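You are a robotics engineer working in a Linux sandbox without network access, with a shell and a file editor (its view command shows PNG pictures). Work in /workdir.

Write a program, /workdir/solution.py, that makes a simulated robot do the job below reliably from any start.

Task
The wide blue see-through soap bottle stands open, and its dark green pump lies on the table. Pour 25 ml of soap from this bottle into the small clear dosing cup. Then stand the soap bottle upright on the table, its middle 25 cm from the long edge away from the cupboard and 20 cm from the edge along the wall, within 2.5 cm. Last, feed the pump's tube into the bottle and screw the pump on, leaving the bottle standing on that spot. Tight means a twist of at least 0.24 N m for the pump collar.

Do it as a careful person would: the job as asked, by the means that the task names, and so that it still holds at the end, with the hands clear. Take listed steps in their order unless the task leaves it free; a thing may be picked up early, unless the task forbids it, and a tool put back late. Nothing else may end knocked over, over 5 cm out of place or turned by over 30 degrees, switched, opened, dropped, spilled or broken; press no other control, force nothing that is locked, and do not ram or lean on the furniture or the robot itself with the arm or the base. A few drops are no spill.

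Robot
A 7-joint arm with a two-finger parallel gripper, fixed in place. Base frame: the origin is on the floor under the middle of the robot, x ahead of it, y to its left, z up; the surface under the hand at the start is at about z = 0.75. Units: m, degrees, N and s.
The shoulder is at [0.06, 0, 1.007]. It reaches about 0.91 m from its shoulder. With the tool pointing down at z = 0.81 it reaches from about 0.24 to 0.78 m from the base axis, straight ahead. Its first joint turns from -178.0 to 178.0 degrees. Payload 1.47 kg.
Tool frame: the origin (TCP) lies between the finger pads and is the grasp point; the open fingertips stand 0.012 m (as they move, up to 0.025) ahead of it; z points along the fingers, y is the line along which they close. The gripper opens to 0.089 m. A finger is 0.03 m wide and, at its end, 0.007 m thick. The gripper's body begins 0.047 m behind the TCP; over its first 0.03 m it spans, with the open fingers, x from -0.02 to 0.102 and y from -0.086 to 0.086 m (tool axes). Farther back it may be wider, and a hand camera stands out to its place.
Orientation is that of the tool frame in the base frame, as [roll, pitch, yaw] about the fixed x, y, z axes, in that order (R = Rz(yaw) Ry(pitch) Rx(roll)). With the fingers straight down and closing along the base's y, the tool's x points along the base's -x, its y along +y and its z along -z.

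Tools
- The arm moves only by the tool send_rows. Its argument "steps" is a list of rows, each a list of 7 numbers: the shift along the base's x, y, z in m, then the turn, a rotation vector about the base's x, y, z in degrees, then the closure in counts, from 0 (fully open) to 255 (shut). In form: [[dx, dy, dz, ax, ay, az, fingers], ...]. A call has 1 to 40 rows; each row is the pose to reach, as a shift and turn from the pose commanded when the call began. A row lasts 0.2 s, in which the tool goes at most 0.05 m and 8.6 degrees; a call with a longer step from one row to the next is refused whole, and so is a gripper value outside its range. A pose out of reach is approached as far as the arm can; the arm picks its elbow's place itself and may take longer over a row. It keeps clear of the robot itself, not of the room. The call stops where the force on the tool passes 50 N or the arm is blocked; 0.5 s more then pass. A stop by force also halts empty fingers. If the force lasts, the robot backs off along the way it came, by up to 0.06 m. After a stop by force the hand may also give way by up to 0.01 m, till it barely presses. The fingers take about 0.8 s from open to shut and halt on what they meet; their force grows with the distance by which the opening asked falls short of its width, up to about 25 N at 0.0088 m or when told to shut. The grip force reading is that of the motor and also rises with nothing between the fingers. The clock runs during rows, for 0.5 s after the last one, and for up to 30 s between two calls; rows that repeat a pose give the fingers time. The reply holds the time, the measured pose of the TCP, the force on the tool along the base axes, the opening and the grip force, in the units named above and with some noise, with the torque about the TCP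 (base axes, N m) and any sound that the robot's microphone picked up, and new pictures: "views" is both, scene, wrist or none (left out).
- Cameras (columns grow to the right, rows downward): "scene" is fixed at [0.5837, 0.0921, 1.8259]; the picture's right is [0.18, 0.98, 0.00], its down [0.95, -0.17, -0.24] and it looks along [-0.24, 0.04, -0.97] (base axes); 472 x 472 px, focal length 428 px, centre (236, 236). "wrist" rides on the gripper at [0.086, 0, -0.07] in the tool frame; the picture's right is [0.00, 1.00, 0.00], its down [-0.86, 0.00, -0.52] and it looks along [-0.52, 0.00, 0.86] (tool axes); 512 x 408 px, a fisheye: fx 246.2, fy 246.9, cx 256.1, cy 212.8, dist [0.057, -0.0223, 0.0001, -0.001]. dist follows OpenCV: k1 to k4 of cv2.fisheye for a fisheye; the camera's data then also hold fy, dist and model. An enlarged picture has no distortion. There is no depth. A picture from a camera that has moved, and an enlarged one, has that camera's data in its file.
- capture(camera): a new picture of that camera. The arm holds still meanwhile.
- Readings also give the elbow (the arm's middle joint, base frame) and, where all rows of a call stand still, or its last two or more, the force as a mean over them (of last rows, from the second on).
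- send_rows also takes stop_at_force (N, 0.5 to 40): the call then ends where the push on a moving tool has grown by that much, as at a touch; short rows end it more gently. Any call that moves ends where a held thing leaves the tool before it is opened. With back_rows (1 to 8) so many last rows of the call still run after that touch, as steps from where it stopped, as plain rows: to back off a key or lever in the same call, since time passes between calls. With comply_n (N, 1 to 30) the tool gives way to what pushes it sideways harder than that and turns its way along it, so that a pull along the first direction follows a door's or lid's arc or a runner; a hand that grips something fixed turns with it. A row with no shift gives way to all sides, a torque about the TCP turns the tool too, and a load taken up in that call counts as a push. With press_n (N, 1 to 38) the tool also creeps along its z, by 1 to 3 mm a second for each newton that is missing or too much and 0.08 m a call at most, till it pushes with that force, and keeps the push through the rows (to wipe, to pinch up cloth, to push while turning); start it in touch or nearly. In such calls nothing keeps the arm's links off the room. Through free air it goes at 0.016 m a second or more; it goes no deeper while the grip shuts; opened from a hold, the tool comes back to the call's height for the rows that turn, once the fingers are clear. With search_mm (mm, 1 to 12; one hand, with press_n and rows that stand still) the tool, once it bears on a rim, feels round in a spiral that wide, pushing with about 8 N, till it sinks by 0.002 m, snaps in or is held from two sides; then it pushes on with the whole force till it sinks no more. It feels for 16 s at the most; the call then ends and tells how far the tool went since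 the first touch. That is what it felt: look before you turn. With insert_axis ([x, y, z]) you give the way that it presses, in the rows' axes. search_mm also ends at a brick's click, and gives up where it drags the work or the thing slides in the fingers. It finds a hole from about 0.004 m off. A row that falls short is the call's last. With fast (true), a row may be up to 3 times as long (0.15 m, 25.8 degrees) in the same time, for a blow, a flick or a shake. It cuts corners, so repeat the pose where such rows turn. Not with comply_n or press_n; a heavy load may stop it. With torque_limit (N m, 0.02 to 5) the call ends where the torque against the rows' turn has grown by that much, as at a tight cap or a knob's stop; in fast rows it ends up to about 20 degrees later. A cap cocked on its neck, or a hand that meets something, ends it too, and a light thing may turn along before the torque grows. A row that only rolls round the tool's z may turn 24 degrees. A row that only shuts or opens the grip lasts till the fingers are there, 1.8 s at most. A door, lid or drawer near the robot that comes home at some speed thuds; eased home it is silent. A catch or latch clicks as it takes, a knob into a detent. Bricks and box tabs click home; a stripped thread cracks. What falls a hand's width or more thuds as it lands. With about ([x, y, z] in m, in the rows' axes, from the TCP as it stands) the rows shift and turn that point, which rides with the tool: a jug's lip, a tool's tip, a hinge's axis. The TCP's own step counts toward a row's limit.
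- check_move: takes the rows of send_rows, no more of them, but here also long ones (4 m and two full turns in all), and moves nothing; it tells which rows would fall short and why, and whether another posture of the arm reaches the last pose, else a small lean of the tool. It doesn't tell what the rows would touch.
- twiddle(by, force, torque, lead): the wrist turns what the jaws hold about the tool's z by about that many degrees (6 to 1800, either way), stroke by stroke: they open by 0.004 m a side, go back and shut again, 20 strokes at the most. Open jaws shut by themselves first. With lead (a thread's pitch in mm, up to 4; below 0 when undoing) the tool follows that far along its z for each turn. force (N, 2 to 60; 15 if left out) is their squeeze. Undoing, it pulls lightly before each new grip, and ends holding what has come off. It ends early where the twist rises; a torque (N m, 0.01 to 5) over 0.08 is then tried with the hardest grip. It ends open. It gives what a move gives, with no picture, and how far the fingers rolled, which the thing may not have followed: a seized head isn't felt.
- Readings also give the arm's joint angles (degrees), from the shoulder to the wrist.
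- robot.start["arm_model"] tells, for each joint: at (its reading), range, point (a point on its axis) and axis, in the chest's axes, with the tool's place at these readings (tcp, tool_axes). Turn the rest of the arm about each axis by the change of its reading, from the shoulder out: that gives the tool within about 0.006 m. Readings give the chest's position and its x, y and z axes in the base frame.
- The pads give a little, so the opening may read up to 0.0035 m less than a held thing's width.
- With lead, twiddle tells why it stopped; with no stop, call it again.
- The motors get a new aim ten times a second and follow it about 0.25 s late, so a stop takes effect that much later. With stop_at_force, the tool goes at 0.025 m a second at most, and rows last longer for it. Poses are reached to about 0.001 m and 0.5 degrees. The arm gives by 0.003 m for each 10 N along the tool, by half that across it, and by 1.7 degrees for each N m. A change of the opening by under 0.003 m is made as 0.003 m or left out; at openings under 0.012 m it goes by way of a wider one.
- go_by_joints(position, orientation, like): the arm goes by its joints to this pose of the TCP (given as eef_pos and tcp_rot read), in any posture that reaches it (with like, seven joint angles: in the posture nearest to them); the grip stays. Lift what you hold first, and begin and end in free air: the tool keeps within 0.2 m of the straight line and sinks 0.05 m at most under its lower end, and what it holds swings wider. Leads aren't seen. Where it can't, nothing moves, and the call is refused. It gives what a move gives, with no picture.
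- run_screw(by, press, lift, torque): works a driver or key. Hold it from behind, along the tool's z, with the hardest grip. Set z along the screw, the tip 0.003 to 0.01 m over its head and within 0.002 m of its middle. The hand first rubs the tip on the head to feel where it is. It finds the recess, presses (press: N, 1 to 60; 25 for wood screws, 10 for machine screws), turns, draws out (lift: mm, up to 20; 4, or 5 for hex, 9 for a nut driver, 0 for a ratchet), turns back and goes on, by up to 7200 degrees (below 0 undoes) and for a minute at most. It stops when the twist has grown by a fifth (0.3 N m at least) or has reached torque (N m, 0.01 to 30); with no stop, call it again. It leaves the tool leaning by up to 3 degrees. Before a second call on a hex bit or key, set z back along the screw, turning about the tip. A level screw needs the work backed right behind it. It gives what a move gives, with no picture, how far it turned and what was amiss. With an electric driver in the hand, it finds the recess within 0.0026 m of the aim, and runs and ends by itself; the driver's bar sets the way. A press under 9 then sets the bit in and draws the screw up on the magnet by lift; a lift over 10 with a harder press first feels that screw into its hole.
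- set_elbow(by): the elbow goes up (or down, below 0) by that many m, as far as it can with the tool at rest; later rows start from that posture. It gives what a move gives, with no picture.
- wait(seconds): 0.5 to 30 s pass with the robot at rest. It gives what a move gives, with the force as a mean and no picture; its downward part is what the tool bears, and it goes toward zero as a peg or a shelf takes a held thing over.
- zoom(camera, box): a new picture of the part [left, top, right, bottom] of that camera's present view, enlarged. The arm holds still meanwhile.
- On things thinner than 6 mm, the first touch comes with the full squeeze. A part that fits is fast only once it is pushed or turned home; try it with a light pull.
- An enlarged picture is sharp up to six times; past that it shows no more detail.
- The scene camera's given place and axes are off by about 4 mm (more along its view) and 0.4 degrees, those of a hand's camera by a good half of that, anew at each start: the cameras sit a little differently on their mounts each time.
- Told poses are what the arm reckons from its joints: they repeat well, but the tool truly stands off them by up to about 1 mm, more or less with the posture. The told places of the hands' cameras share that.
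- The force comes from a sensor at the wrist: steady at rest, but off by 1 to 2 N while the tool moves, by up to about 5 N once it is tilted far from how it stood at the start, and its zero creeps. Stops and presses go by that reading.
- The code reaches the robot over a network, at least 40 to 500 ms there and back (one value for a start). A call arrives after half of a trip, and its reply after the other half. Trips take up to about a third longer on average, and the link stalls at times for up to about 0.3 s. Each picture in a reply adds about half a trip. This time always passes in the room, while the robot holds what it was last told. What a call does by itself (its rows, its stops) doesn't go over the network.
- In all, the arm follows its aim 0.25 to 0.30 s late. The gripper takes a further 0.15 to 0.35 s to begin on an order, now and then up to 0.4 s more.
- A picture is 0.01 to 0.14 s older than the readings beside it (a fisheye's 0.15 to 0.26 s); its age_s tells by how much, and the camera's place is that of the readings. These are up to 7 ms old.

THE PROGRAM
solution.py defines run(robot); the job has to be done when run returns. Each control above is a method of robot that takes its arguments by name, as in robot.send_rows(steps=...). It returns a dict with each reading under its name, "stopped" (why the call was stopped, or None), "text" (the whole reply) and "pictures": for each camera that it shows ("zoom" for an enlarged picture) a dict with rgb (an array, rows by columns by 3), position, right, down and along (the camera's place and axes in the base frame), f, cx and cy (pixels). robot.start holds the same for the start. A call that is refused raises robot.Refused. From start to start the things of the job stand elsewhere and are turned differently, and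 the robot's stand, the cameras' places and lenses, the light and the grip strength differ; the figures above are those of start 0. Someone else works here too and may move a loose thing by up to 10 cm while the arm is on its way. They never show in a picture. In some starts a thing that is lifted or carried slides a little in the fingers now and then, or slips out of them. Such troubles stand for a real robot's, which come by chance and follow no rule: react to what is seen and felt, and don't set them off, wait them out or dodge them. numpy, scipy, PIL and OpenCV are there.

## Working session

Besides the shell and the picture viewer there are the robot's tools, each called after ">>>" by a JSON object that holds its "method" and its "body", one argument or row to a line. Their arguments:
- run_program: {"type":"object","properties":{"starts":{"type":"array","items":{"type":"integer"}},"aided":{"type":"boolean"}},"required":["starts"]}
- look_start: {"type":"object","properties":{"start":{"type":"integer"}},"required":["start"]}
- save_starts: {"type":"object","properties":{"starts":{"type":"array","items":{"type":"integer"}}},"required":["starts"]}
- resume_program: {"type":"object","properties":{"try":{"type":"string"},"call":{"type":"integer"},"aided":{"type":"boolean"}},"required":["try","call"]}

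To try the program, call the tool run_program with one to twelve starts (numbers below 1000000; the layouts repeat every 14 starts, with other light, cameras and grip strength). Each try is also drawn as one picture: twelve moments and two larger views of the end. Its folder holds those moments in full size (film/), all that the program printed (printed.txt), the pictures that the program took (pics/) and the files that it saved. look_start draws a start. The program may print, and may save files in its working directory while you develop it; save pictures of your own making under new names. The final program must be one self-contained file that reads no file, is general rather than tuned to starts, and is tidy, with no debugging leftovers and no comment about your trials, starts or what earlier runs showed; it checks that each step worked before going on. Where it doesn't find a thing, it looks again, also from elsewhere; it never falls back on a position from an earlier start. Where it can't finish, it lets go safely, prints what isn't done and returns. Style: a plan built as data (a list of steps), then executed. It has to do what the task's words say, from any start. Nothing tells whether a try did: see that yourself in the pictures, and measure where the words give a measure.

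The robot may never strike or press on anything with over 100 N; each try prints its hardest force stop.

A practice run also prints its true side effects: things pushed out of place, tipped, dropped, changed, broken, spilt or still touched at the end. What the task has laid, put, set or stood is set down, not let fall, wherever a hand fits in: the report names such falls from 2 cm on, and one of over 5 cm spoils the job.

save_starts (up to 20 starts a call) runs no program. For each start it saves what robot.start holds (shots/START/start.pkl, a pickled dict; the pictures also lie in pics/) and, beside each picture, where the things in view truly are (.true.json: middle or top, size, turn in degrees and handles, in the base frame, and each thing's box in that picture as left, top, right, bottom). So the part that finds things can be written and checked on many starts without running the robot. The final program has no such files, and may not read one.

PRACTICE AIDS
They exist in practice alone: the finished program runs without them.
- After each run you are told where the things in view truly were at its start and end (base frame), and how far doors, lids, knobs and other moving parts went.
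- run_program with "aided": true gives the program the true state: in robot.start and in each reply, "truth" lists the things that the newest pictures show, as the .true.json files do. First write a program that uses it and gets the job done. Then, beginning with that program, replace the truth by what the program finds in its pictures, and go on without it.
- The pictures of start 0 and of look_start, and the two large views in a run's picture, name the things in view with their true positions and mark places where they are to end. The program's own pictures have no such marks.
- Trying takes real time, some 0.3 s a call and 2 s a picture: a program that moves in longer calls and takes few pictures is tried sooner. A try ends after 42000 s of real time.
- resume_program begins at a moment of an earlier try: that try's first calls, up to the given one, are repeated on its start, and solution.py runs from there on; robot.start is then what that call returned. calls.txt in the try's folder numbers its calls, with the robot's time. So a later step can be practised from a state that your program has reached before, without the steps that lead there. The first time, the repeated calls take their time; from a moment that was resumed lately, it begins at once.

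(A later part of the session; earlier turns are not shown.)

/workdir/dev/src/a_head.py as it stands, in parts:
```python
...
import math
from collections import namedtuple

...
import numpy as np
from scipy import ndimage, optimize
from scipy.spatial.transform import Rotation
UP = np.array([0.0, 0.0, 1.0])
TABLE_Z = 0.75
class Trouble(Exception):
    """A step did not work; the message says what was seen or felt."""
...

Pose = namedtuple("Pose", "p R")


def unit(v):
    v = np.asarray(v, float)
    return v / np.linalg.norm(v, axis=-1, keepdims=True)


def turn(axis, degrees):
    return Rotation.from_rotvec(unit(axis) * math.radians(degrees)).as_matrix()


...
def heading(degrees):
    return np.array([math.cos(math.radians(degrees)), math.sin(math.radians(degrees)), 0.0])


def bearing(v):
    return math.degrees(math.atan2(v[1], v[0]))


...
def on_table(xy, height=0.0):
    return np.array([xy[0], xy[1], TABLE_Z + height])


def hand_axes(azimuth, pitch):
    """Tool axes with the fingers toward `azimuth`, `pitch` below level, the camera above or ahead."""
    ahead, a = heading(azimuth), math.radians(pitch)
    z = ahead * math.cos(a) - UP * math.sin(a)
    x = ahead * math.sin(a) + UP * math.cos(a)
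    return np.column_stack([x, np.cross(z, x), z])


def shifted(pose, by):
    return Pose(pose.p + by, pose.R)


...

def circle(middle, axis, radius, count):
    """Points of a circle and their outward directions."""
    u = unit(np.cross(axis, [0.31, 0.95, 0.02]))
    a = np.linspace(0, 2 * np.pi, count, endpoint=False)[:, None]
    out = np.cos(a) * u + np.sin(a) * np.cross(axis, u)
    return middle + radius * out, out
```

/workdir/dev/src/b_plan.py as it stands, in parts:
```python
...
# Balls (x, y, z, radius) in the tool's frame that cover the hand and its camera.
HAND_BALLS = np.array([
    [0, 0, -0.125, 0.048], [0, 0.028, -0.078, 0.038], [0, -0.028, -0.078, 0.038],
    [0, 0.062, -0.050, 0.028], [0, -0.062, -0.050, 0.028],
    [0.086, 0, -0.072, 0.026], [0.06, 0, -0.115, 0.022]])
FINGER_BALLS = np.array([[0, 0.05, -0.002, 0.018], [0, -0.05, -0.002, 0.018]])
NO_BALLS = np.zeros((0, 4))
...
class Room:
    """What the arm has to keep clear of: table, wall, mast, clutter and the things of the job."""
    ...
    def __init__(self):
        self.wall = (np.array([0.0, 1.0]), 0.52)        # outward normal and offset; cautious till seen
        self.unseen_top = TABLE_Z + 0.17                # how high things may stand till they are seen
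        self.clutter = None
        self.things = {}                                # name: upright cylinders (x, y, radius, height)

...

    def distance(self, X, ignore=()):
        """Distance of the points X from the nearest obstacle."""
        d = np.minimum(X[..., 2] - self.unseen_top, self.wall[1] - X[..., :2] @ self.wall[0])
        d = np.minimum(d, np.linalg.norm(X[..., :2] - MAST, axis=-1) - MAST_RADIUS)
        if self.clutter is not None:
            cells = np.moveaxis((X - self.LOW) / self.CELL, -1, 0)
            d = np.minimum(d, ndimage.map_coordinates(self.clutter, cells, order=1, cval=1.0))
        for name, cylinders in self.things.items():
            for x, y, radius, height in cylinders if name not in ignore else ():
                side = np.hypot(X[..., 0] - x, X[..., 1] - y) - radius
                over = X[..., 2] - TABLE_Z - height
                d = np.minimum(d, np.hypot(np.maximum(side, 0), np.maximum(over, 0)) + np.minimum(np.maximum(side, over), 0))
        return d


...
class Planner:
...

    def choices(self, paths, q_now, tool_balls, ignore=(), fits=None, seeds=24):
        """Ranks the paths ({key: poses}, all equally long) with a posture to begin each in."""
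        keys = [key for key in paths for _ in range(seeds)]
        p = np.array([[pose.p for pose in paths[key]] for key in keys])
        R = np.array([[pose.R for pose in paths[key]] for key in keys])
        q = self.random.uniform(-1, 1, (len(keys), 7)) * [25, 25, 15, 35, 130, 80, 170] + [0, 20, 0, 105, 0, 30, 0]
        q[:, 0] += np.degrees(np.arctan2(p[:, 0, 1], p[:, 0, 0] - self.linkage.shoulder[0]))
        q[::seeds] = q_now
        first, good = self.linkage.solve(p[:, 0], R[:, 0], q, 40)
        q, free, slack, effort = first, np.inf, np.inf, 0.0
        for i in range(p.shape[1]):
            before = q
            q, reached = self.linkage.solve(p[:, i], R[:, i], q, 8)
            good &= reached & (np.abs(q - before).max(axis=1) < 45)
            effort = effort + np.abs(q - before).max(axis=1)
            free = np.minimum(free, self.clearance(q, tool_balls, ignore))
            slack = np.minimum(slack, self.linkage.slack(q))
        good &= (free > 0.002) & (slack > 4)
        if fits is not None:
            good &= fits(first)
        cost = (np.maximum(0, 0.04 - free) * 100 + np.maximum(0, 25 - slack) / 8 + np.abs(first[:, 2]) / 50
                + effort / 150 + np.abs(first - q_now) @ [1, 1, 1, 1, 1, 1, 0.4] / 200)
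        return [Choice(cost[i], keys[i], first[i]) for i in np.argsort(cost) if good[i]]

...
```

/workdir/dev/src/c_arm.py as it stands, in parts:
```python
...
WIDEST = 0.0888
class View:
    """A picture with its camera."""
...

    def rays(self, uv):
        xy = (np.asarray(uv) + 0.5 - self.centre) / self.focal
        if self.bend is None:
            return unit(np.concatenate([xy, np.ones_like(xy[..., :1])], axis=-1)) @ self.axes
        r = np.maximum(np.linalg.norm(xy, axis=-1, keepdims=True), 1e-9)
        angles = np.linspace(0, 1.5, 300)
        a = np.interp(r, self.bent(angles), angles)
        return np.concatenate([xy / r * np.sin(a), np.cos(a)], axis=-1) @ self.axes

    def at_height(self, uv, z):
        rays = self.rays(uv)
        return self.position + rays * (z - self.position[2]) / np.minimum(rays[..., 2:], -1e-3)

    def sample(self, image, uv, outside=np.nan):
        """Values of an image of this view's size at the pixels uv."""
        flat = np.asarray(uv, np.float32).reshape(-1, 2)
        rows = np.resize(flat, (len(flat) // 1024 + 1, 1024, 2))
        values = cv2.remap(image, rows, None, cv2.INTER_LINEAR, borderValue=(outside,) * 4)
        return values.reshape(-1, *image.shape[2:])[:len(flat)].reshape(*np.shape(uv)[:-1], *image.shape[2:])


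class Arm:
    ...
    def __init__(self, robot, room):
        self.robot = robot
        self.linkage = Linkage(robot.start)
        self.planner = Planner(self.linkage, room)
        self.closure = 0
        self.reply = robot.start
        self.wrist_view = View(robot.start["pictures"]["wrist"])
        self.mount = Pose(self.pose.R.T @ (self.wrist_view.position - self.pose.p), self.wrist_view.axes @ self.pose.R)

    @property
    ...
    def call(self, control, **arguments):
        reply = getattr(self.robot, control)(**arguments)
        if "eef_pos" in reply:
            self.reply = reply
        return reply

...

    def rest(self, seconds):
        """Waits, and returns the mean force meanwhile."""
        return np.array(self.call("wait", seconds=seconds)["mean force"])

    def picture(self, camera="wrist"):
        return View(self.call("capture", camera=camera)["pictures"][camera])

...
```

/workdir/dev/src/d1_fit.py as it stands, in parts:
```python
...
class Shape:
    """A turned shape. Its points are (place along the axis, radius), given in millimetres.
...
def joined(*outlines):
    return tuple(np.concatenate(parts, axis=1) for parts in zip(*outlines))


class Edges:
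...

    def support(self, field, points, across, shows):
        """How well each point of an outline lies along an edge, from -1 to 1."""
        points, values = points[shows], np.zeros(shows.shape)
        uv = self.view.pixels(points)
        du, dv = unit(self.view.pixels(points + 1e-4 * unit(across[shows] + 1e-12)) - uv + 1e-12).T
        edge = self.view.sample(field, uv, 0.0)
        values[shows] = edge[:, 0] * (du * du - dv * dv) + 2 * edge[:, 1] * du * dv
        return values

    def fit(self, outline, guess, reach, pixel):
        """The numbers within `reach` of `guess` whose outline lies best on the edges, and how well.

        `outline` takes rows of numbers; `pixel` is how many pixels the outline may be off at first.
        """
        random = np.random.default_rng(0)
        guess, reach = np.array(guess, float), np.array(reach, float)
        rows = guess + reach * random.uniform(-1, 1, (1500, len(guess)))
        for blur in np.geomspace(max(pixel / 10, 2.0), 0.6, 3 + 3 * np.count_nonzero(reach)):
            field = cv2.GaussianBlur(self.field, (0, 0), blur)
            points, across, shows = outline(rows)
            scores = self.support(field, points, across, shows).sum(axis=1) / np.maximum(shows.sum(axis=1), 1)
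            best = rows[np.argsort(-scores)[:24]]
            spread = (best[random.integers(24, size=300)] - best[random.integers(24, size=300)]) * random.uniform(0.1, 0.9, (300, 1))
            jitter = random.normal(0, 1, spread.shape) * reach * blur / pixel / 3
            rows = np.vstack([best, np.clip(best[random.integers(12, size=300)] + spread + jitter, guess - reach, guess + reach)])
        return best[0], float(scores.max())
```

View /workdir/dev/t.png

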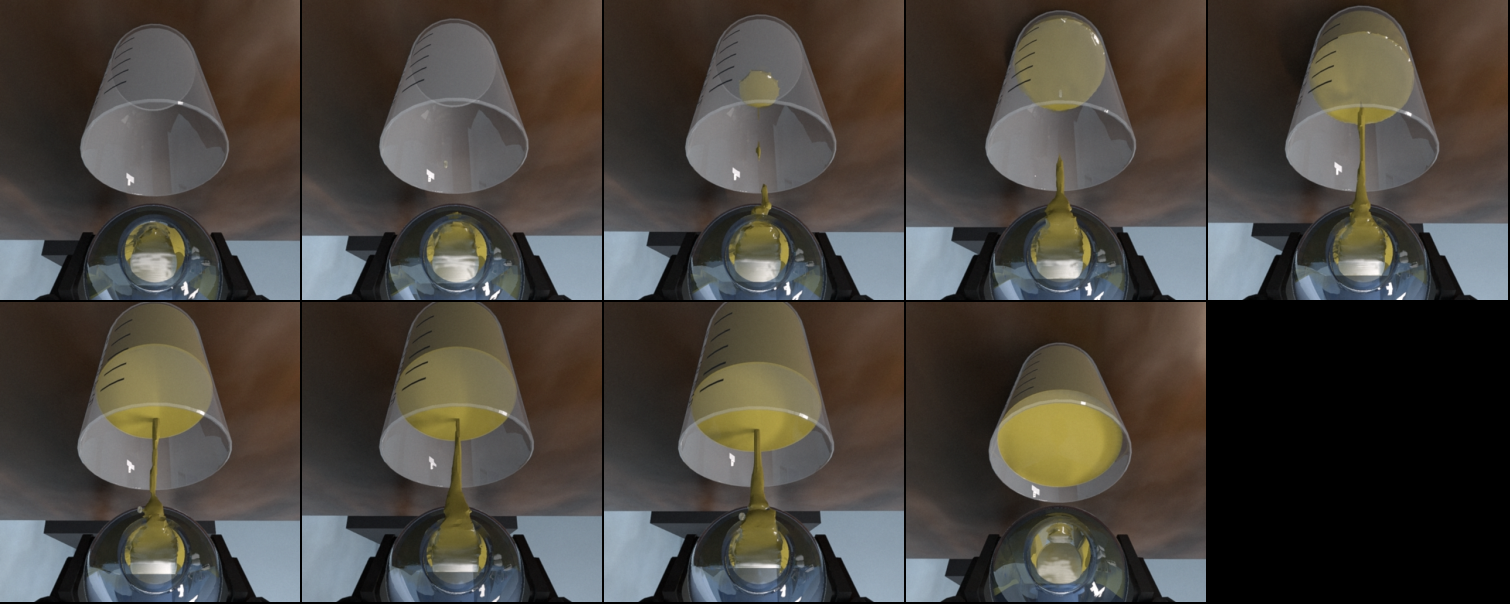

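```bash
cd /workdir && cp -r dev/src dev/src_old && python3 - <<'E'
import re
def sub(f,a,b):
    s=open(f).read(); assert a in s,(f,a); open(f,'w').write(s.replace(a,b,1))
A='dev/src/a_head.py'
sub(A,'from collections import namedtuple','from collections import Counter, namedtuple')
sub(A,'from scipy import ndimage, optimize','from scipy import ndimage')
sub(A,'Pose = namedtuple("Pose", "p R")\n','Pose = namedtuple("Pose", "p R")\nLie = namedtuple("Lie", "base axis side")       # where a thing is, its axis, and a direction across it\n')
s=open(A).read(); s=s[:s.index('def circle(')]+'''def in_tool(lie, pose):
    return Lie((lie.base - pose.p) @ pose.R, lie.axis @ pose.R, lie.side @ pose.R)


def in_room(lie, pose):
    return Lie(pose.p + pose.R @ lie.base, pose.R @ lie.axis, pose.R @ lie.side)


def varied(lie, rows):
    """Lies near a given one: rows of a shift, a tilt as a rotation vector, and a roll about the axis."""
    spin = Rotation.from_rotvec(rows[..., 3:6], degrees=True) * Rotation.from_rotvec(rows[..., 6:] * lie.axis, degrees=True)
    return Lie(lie.base + rows[..., :3], spin.apply(lie.axis), spin.apply(lie.side))
'''
open(A,'w').write(s)
B='dev/src/b_plan.py'
s=open(B).read()
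i=s.index('HAND_BALLS = '); j=s.index('MAST = ')
s=s[:i]+'''HAND_BALLS = np.array([
    [0, 0, -0.125, 0.048], [0, 0.028, -0.078, 0.038], [0, -0.028, -0.078, 0.038], [-0.04, 0, -0.10, 0.025],
    [0, 0.062, -0.050, 0.028], [0, -0.062, -0.050, 0.028], [0, 0.05, -0.002, 0.018], [0, -0.05, -0.002, 0.018],
    [0.086, 0, -0.072, 0.026], [0.06, 0, -0.115, 0.022]])
'''+s[j:]
s=s.replace('''        self.things = {}                                # name: upright cylinders (x, y, radius, height)''','''        self.things = {}                                # thing: balls that cover it''')
i=s.index('        for name, cylinders in'); j=s.index('        return d\n')
s=s[:i]+'''        for thing, balls in self.things.items():
            for ball in balls if thing is not ignore else ():
                d = np.minimum(d, np.linalg.norm(X - ball[:3], axis=-1) - ball[3])
'''+s[j:]
s=s.replace('ignore=()','ignore=None').replace(', fits=None','').replace('''        if fits is not None:
            good &= fits(first)
''','')
open(B,'w').write(s)
C='dev/src/c_arm.py'
s=open(C).read()
i=s.index('    def picture(self')
s=s[:i]+'''    def overview(self):
        return View(self.call("capture", camera="scene")["pictures"]["scene"])

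    def picture(self):
        return self.corrected(self.call("capture", camera="wrist")["pictures"]["wrist"])

    def close_up(self, balls):
        """An enlarged picture from the hand's camera that takes in these balls."""
        pose, lens = self.pose, self.lens
        lens.position, lens.axes = pose.p + pose.R @ self.mount.p, self.mount.R @ pose.R.T
        middles = lens.pixels(balls[:, :3])
        radii = lens.focal[0] * np.arctan((balls[:, 3:] + 0.008) / np.linalg.norm(balls[:, :3] - lens.position, axis=1, keepdims=True))
        low, high = (middles - radii).min(axis=0), (middles + radii).max(axis=0)
        half = np.clip((high - low).max() / 2, 42, 190)
        u, v = np.clip((low + high) / 2, half, lens.size - half)
        box = [int(u - half), int(v - half), int(u + half), int(v + half)]
        return self.corrected(self.call("zoom", camera="wrist", box=box)["pictures"]["zoom"])

    def corrected(self, picture):
        view = View(picture)
        view.position -= self.pose.R @ self.camera_error
        return view
'''
s=s.replace('''        self.wrist_view = View(robot.start["pictures"]["wrist"])
        self.mount = Pose(self.pose.R.T @ (self.wrist_view.position - self.pose.p), self.wrist_view.axes @ self.pose.R)
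''','''        self.lens = View(robot.start["pictures"]["wrist"])
        self.mount = Pose((self.lens.position - self.pose.p) @ self.pose.R, self.lens.axes @ self.pose.R)
        self.camera_error = np.zeros(3)         # how far the hand's camera sits from its told place
''')
s=s.replace('''    def rest(self, seconds):
        """Waits, and returns the mean force meanwhile."""
        return np.array(self.call("wait", seconds=seconds)["mean force"])
''','''    def rest(self, seconds):
        self.call("wait", seconds=seconds)
''')
open(C,'w').write(s)
D='dev/src/d1_fit.py'
s=open(D).read()
i=s.index('    def support(')
s=s[:i]+'''    def support(self, field, points, across, shows):
        """How well each outline lies along edges, from -1 to 1."""
        points, values = points[shows], np.full(shows.shape, np.nan)
        uv = self.view.pixels(points)
        du, dv = unit(self.view.pixels(points + 1e-4 * unit(across[shows] + 1e-12)) - uv + 1e-12).T
        edge = self.view.sample(field, uv)
        values[shows] = edge[:, 0] * (du * du - dv * dv) + 2 * edge[:, 1] * du * dv
        return np.nansum(values, axis=1) / np.maximum(np.isfinite(values).sum(axis=1), 1 + shows.sum(axis=1) / 2)

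    def fit(self, outline, reach, pixels):
        """The numbers within `reach` of zero whose outline lies best on the edges, and how well.

        `outline` takes rows of numbers; `pixels` is how far the outline may be off at first.
        """
        random, reach = np.random.default_rng(0), np.array(reach, float)
        rows = reach * random.uniform(-1, 1, (1500, len(reach))) * np.linspace(0, 20, 1500).clip(0, 1)[:, None]
        for blur in np.geomspace(max(pixels / 10, 2.0), 0.6, 3 + 3 * np.count_nonzero(reach)):
            scores = self.support(cv2.GaussianBlur(self.field, (0, 0), blur), *outline(rows))
            best = rows[np.argsort(-scores)[:24]]
            spread = (best[random.integers(24, size=300)] - best[random.integers(24, size=300)]) * random.uniform(0.1, 0.9, (300, 1))
            jitter = random.normal(0, 1, spread.shape) * reach * blur / pixels / 3
            rows = np.vstack([best, np.clip(best[random.integers(12, size=300)] + spread + jitter, -reach, reach)])
        return best[0], float(scores.max())

    def find(self, thing, guess, reach):
        """How a thing lies, within `reach` (as for `varied`) of a guess, and how well that fits."""
        eye = self.view.position
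        pixels = self.view.focal[0] * max(reach[:3]) / np.linalg.norm(guess.base - eye)
        change, score = self.fit(lambda rows: thing.outline(varied(guess, rows), eye), reach, pixels)
        return varied(guess, change), score

    def table_edge(self, edge, near):
        """A table's edge (outward normal, offset) made exact about a place, and how well it fits."""
        outward = np.r_[edge[0], 0]
        middle = on_table(near) + outward * (edge[1] - edge[0] @ near)
        along, steps = np.cross(UP, outward), np.linspace(-0.18, 0.18, 120)

        def outline(rows):
            points = middle + steps[:, None] * along + (rows[:, :1] + rows[:, 1:] * steps)[..., None] * outward
            return points, np.broadcast_to(outward, points.shape), np.ones(points.shape[:2], bool)

        (shift, slant), score = self.fit(outline, [0.025, 0.1], 15)
        normal = unit(outward - slant * along)
        return (normal[:2], normal @ (middle + shift * outward)), score
'''
open(D,'w').write(s)
E
cat > dev/src/d2_survey.py <<'E'


# ---------------------------------------------------------------- the table and what stands on it

def table_grid(cell):
    x, y = np.meshgrid(*(np.arange(low, high + cell / 2, cell) for low, high in zip(Room.LOW[:2], Room.HIGH[:2])), indexing="ij")
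    return np.dstack([x, y, np.full_like(x, TABLE_Z)])


def beyond(edges, X):
    """How far the points X lie outside the table's edges."""
    return np.max([X[..., :2] @ normal - offset for normal, offset in edges], axis=0)


def oddness(view, hand_full):
    """How unlike the table's wood each pixel is: about 0 for wood, 1 for grey, NaN if it tells nothing."""
    red, green, blue = np.moveaxis(np.log(cv2.GaussianBlur(view.rgb, (0, 0), 1.0) + 4), -1, 0)
    tint = np.dstack([red - green, red - blue])
    if view.bend is not None:
        x, y, z = np.moveaxis(view.rays() @ view.axes.T, -1, 0)
        fingers = (y > 0.12 * z) & (np.abs(x) > 0.28 * z) & (np.abs(x) < 1.9 * y + 0.3 * z)
        tint[fingers | (y > (0.0 if hand_full else 0.5) * z) | (z < 0.55)] = np.nan
    on_top = view.sample(tint, view.pixels(table_grid(0.02)[10:36, 25:58])).reshape(-1, 2)
    less_green, less_blue = np.moveaxis(np.nanpercentile(on_top, 60, axis=0) - tint, -1, 0)
    pale = (less_green / 0.2 + less_blue / 0.42) / 2
    return np.maximum(pale, np.abs(less_blue - 2.0 * less_green) / 0.22).astype(np.float32)


class Survey:
    """What a set of pictures tells of the table. `edges` are its near edge and the one at the wall."""

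    def __init__(self, views, edges=None, hand_full=False):
        self.views = [(view, oddness(view, hand_full)) for view in views]
        self.edges = edges or [self.edge([-1, 0], [(0.5, y) for y in np.arange(-0.1, 0.45, 0.01)]),
                               self.edge([0, 1], [(x, 0.2) for x in np.arange(0.33, 0.8, 0.01)])]
        for view, odd in self.views:
            odd[beyond(self.edges, view.on_table()) > -0.008] = np.nan

    def readings(self, X):
        """Oddness at the points X, one row for each picture."""
        return np.array([view.sample(odd, view.pixels(X)) for view, odd in self.views])

    def edge(self, outward, starts):
        """The edge that is met going outward from these places, as outward normal and offset."""
        outward, steps = np.array(outward, float), np.arange(0.0, 0.7, 0.002)
        lines = np.array(starts)[:, None] + steps[:, None] * outward
        odd = np.ma.median(np.ma.masked_invalid(self.readings(np.insert(lines, 2, TABLE_Z, axis=-1))), axis=0).filled(1.2)
        last = np.argmax(np.cumsum(np.clip(0.7 - odd, -0.25, 0.5), axis=1), axis=1)
        points = lines[np.arange(len(lines)), last] + 0.001 * outward
        normals = np.array([turn(UP, a)[:2, :2] @ outward for a in np.arange(-25, 25, 0.25)])
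        offsets = normals @ points.T
        misses = np.abs(offsets - np.median(offsets, axis=1, keepdims=True))
        best = np.minimum(misses, 0.008).mean(axis=1).argmin()
        if np.mean(misses[best] < 0.008) < 0.5:
            raise Trouble("an edge of the table does not show")
        return normals[best], np.median(offsets[best])

    def heights(self):
        """How high something may stand on each cell of the room's grid."""
        grid, heights = table_grid(Room.CELL), 0.0
        for level in np.arange(18) * Room.CELL:
            least = np.fmin.reduce(self.readings(grid + (level + Room.CELL / 2) * UP))
            solid = np.where(np.isnan(least), heights > level - Room.CELL / 2, least > 0.5)
            heights = np.where(solid, level + Room.CELL, heights)
        return np.where(beyond(self.edges, grid) < -0.025, heights, 0.0)

    def candidates(self, thing, near=None):
        """The ways in which the thing most likely rests on the table, best first."""
        cell = 0.005
        grid, layers = table_grid(cell), {}
        for height in set(thing.marks[:, 2]):
            odd = np.clip(self.readings(grid + height * UP), 0, 1)
            layers[height] = (np.nansum(odd, axis=0) + 0.1) / (np.isfinite(odd).sum(axis=0) + 0.3)
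        scores = []
        for angle in thing.headings:
            shifts = np.rint(thing.marks[:, :2] @ turn(UP, -angle)[:2, :2] / cell).astype(int)
            scores.append(sum(weight * np.roll(layers[height], -shift, (0, 1)) for shift, (*_, height, weight) in zip(shifts, thing.marks)))
        score, which = np.max(scores, axis=0), np.argmax(scores, axis=0)
        allowed = beyond(self.edges, grid) < -0.01
        if near is not None:
            allowed &= np.linalg.norm(grid[..., :2] - near[:2], axis=-1) < 0.16
        peaks = map(tuple, np.argwhere(allowed & (score == ndimage.maximum_filter(score, 11))))
        return [thing.resting(grid[peak], thing.headings[which[peak]]) for peak in sorted(peaks, key=lambda peak: -score[peak])[:4]]
E
cat > dev/src/d3_things.py <<'E'


# ---------------------------------------------------------------- the things of the job

def ring(radius, height):
    return [(*(radius * heading(a)[:2]), height) for a in range(0, 360, 45)]


def marks(inside, outside):
    """Weighted points, from millimetres, that lie in a thing on the table or just outside it."""
    return np.array([(*np.divide(point, 1000), sign / len(points))
                     for points, sign in ((inside, 1), (outside, -1)) for point in points])


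class Thing:
    """A turned thing: `shape` to know it by, `girth` as balls (place on its axis, radius) that cover it."""

    headings = [0]
    base_height, slope = 0.0, 90.0                              # how it rests on the table
    play = (0.015, 0.015, 0.008, 0, 0, 0, 0)                    # how far a first guess may be off

    def outline(self, lie, eye):
        return self.shape.outline(lie.base, lie.axis, eye)

    def balls(self, lie):
        return np.array([(*(lie.base + along * lie.axis), radius) for along, radius in self.girth])

    def resting(self, xy, angle=0):
        side = heading(angle - 90)
        return Lie(on_table(xy, self.base_height), turn(side, self.slope) @ heading(angle), side)


class Cup(Thing):
    """Measured from its foot."""

    name = "dosing cup"
    shape = Shape([[(1, 18.3), (47, 24.15)]], rings=[(48, 24.45), (1, 18.05)], spacing=2.0)
    girth = [(0.012, 0.022), (0.036, 0.028)]
    marks = marks(ring(11, 5) + ring(17, 45), ring(36, 5) + ring(36, 45) + ring(12, 110))
    LEVELS, MILLILITRES = [0.001, 0.0092, 0.0172, 0.0244, 0.0313, 0.0376, 0.048], [0, 10, 20, 30, 40, 50, 68]

    def content(self, lie, view):
        """Millilitres of soap, by how high its yellow stands on the far wall."""
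        height, angle = np.meshgrid(np.arange(0, 0.046, 0.0001), np.radians(np.r_[-50:-12, 13:51]), indexing="ij")
        away = unit((lie.base - view.position) * [1, 1, 0])
        out = np.cos(angle)[..., None] * away + np.sin(angle)[..., None] * np.cross(UP, away)
        wall = lie.base + height[..., None] * UP + (0.01765 + 0.127 * height)[..., None] * out
        red, green, blue = np.moveaxis(np.log(view.sample(view.rgb, view.pixels(wall), 0.0) + 4), -1, 0)
        yellow = np.median(green - blue - 1.1 * (red - green), axis=1)
        wet = np.nonzero(yellow > np.median(yellow[-40:]) + 0.16)[0]
        return float(np.interp(height[wet[-1], 0] + 0.00018, self.LEVELS, self.MILLILITRES)) if len(wet) else 0.0


class Bottle(Thing):
    """Measured from its mouth, with its axis pointing out of it."""

    name = "soap bottle"
    shape = Shape([[(-134, 0), (-134, 29.1), (-128, 32.55), (-43, 32.55), (-37, 31.9), (-30.8, 29.4), (-24.9, 24.6), (-20.7, 17.4)],
                   [(-44, 31.45), (-43, 31.45), (-37.3, 30.8), (-31.4, 28.4), (-25.8, 23.9), (-21.8, 17.1)]],
                  rings=[(0, 11.25), (0, 9.1)])
    girth = [(-0.108, 0.04), (-0.075, 0.036), (-0.048, 0.035), (-0.01, 0.016)]
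    marks = marks(ring(20, 50) + ring(22, 90) + ring(5, 120), ring(50, 50) + ring(48, 90) + ring(40, 120))
    base_height = 0.134
    width, opening = 0.062, WIDEST
    play_in_hand = (0.012, 0.012, 0.012, 8, 8, 8, 0)
    PITCH = 35
    grasps = range(-180, 180, 15)

    def approach(self, lie, azimuth):
        R, back = hand_axes(azimuth, self.PITCH), -heading(azimuth)
        grasp = Pose(lie.base - 0.056 * UP - 0.004 * R[:, 2], R)
        return [shifted(grasp, by) for by in (0.085 * back + 0.09 * UP, 0.085 * back + 0.02 * UP, 0.04 * back, 0)]


class Pump(Thing):
    """Measured from the top of its collar toward the tip of its tube, which bends to its `side`."""

    name = "pump"
    TOP = [[(-32.7, 7.7), (-20.3, 7.7), (-20.3, 5)], [(-16, 4.05), (-8, 4.05)], [(-7.9, 4), (-7.9, 8.6), (-2, 8.6)],
           [(1, 11), (1, 13.7), (22.3, 13.7), (22.3, 6)]]
    BANDS = [(22.3, 13.7), (1, 13.7), (-7.9, 8.6), (-20.3, 7.7)]
    shape = Shape(TOP + [[(24, 5.65), (32, 5.65)], [(32, 5.65), (35.7, 3.75)], [(35.7, 3.75), (42.6, 3.75)],
                         [(42.6, 3.75), (46.1, 2.2)]], bands=BANDS, spacing=1.5)
    JOINTS = np.array([(46, 0), (81, 0), (105, 1.0), (125.9, 4.2)]) / 1000      # of the tube, along and across
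    TUBE = [Shape([[(0, 2.2), (35, 2.2)]]), Shape([[(0, 2.2), (24, 2.2)]]),
            Shape([[(0, 2.2), (21.1, 2.2)]], bands=[(21.1, 2.2)] * 2)]
    girth = [(-0.026, 0.02), (0.012, 0.018), (0.045, 0.012), (0.07, 0.012), (0.095, 0.012), (0.118, 0.012)]
    marks = marks([(s, 0, 13) for s in (-28, -5, 5, 15, 30)] + [(10, -8, 13), (10, 8, 13)] + [(s, 0, 22) for s in range(45, 120, 18)],
                  [(s, w, 13) for s in (-10, 15, 45, 75, 105) for w in (-25, 25)] + [(-55, 0, 13)])
    headings = range(0, 360, 5)
    base_height, slope = 0.013, 6.6
    width, opening = 0.0274, 0.05
    play = (0.015, 0.015, 0.005, 5, 5, 10, 180)
    play_in_hand = (0.008, 0.008, 0.008, 8, 8, 8, 180)
    grasps = (55, 65, 75)

    def outline(self, lie, eye):
        joints = [lie.base + along * lie.axis + across * lie.side for along, across in self.JOINTS]
        tube = [shape.outline(a, unit(b - a), eye) for shape, a, b in zip(self.TUBE, joints, joints[1:])]
        return joined(super().outline(lie, eye), *tube)

    def approach(self, lie, pitch):
        R = hand_axes(bearing(lie.axis), pitch)
        grasp = on_table(lie.base + 0.005 * lie.axis, 0.0295)
        return [Pose(grasp - back * R[:, 2], R) for back in (0.14, 0.05, 0.02, 0)]


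class PumpHead(Thing):
    """What shows of the pump when it sits on the bottle; its nozzle points to its `side`."""

    name = "pump's head"
    shape = Shape(Pump.TOP, bands=Pump.BANDS, spacing=1.5)
    NOZZLE = Shape([[(10, 3.0), (33, 2.6), (36, 1.0)]], spacing=1.0)
    girth = [(-0.03, 0.038), (0.012, 0.018)]
    play = (0.004, 0.004, 0.012, 0, 0, 0, 180)
    SEATED, RESTING, PERCHED = 0.005, 0.009, 0.022              # heights of its base over the bottle's mouth

    def outline(self, lie, eye):
        nozzle = self.NOZZLE.outline(lie.base - 0.036 * lie.axis, unit(lie.side + 0.18 * lie.axis), eye)
        return joined(super().outline(lie, eye), nozzle)


CUP, BOTTLE, PUMP, HEAD = Cup(), Bottle(), Pump(), PumpHead()
E
python3 - <<'E'
def sub(f,a,b):
    s=open(f).read(); assert a in s,(f,a); open(f,'w').write(s.replace(a,b,1))
C='/workdir/dev/src/c_arm.py'
sub(C,'''    def rays(self, uv):
        xy = (np.asarray(uv) + 0.5 - self.centre) / self.focal
''','''    def rays(self):
        """The direction in which each pixel looks."""
        xy = (np.dstack(np.meshgrid(*map(np.arange, self.size))) + 0.5 - self.centre) / self.focal
''')
sub(C,'''    def at_height(self, uv, z):
        rays = self.rays(uv)
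        return self.position + rays * (z - self.position[2]) / np.minimum(rays[..., 2:], -1e-3)
''','''    def on_table(self):
        """Where each pixel's ray meets the table's plane."""
        rays = self.rays()
        return self.position + rays * (TABLE_Z - self.position[2]) / np.minimum(rays[..., 2:], -1e-3)
''')
E
```

```text
(no output)
```

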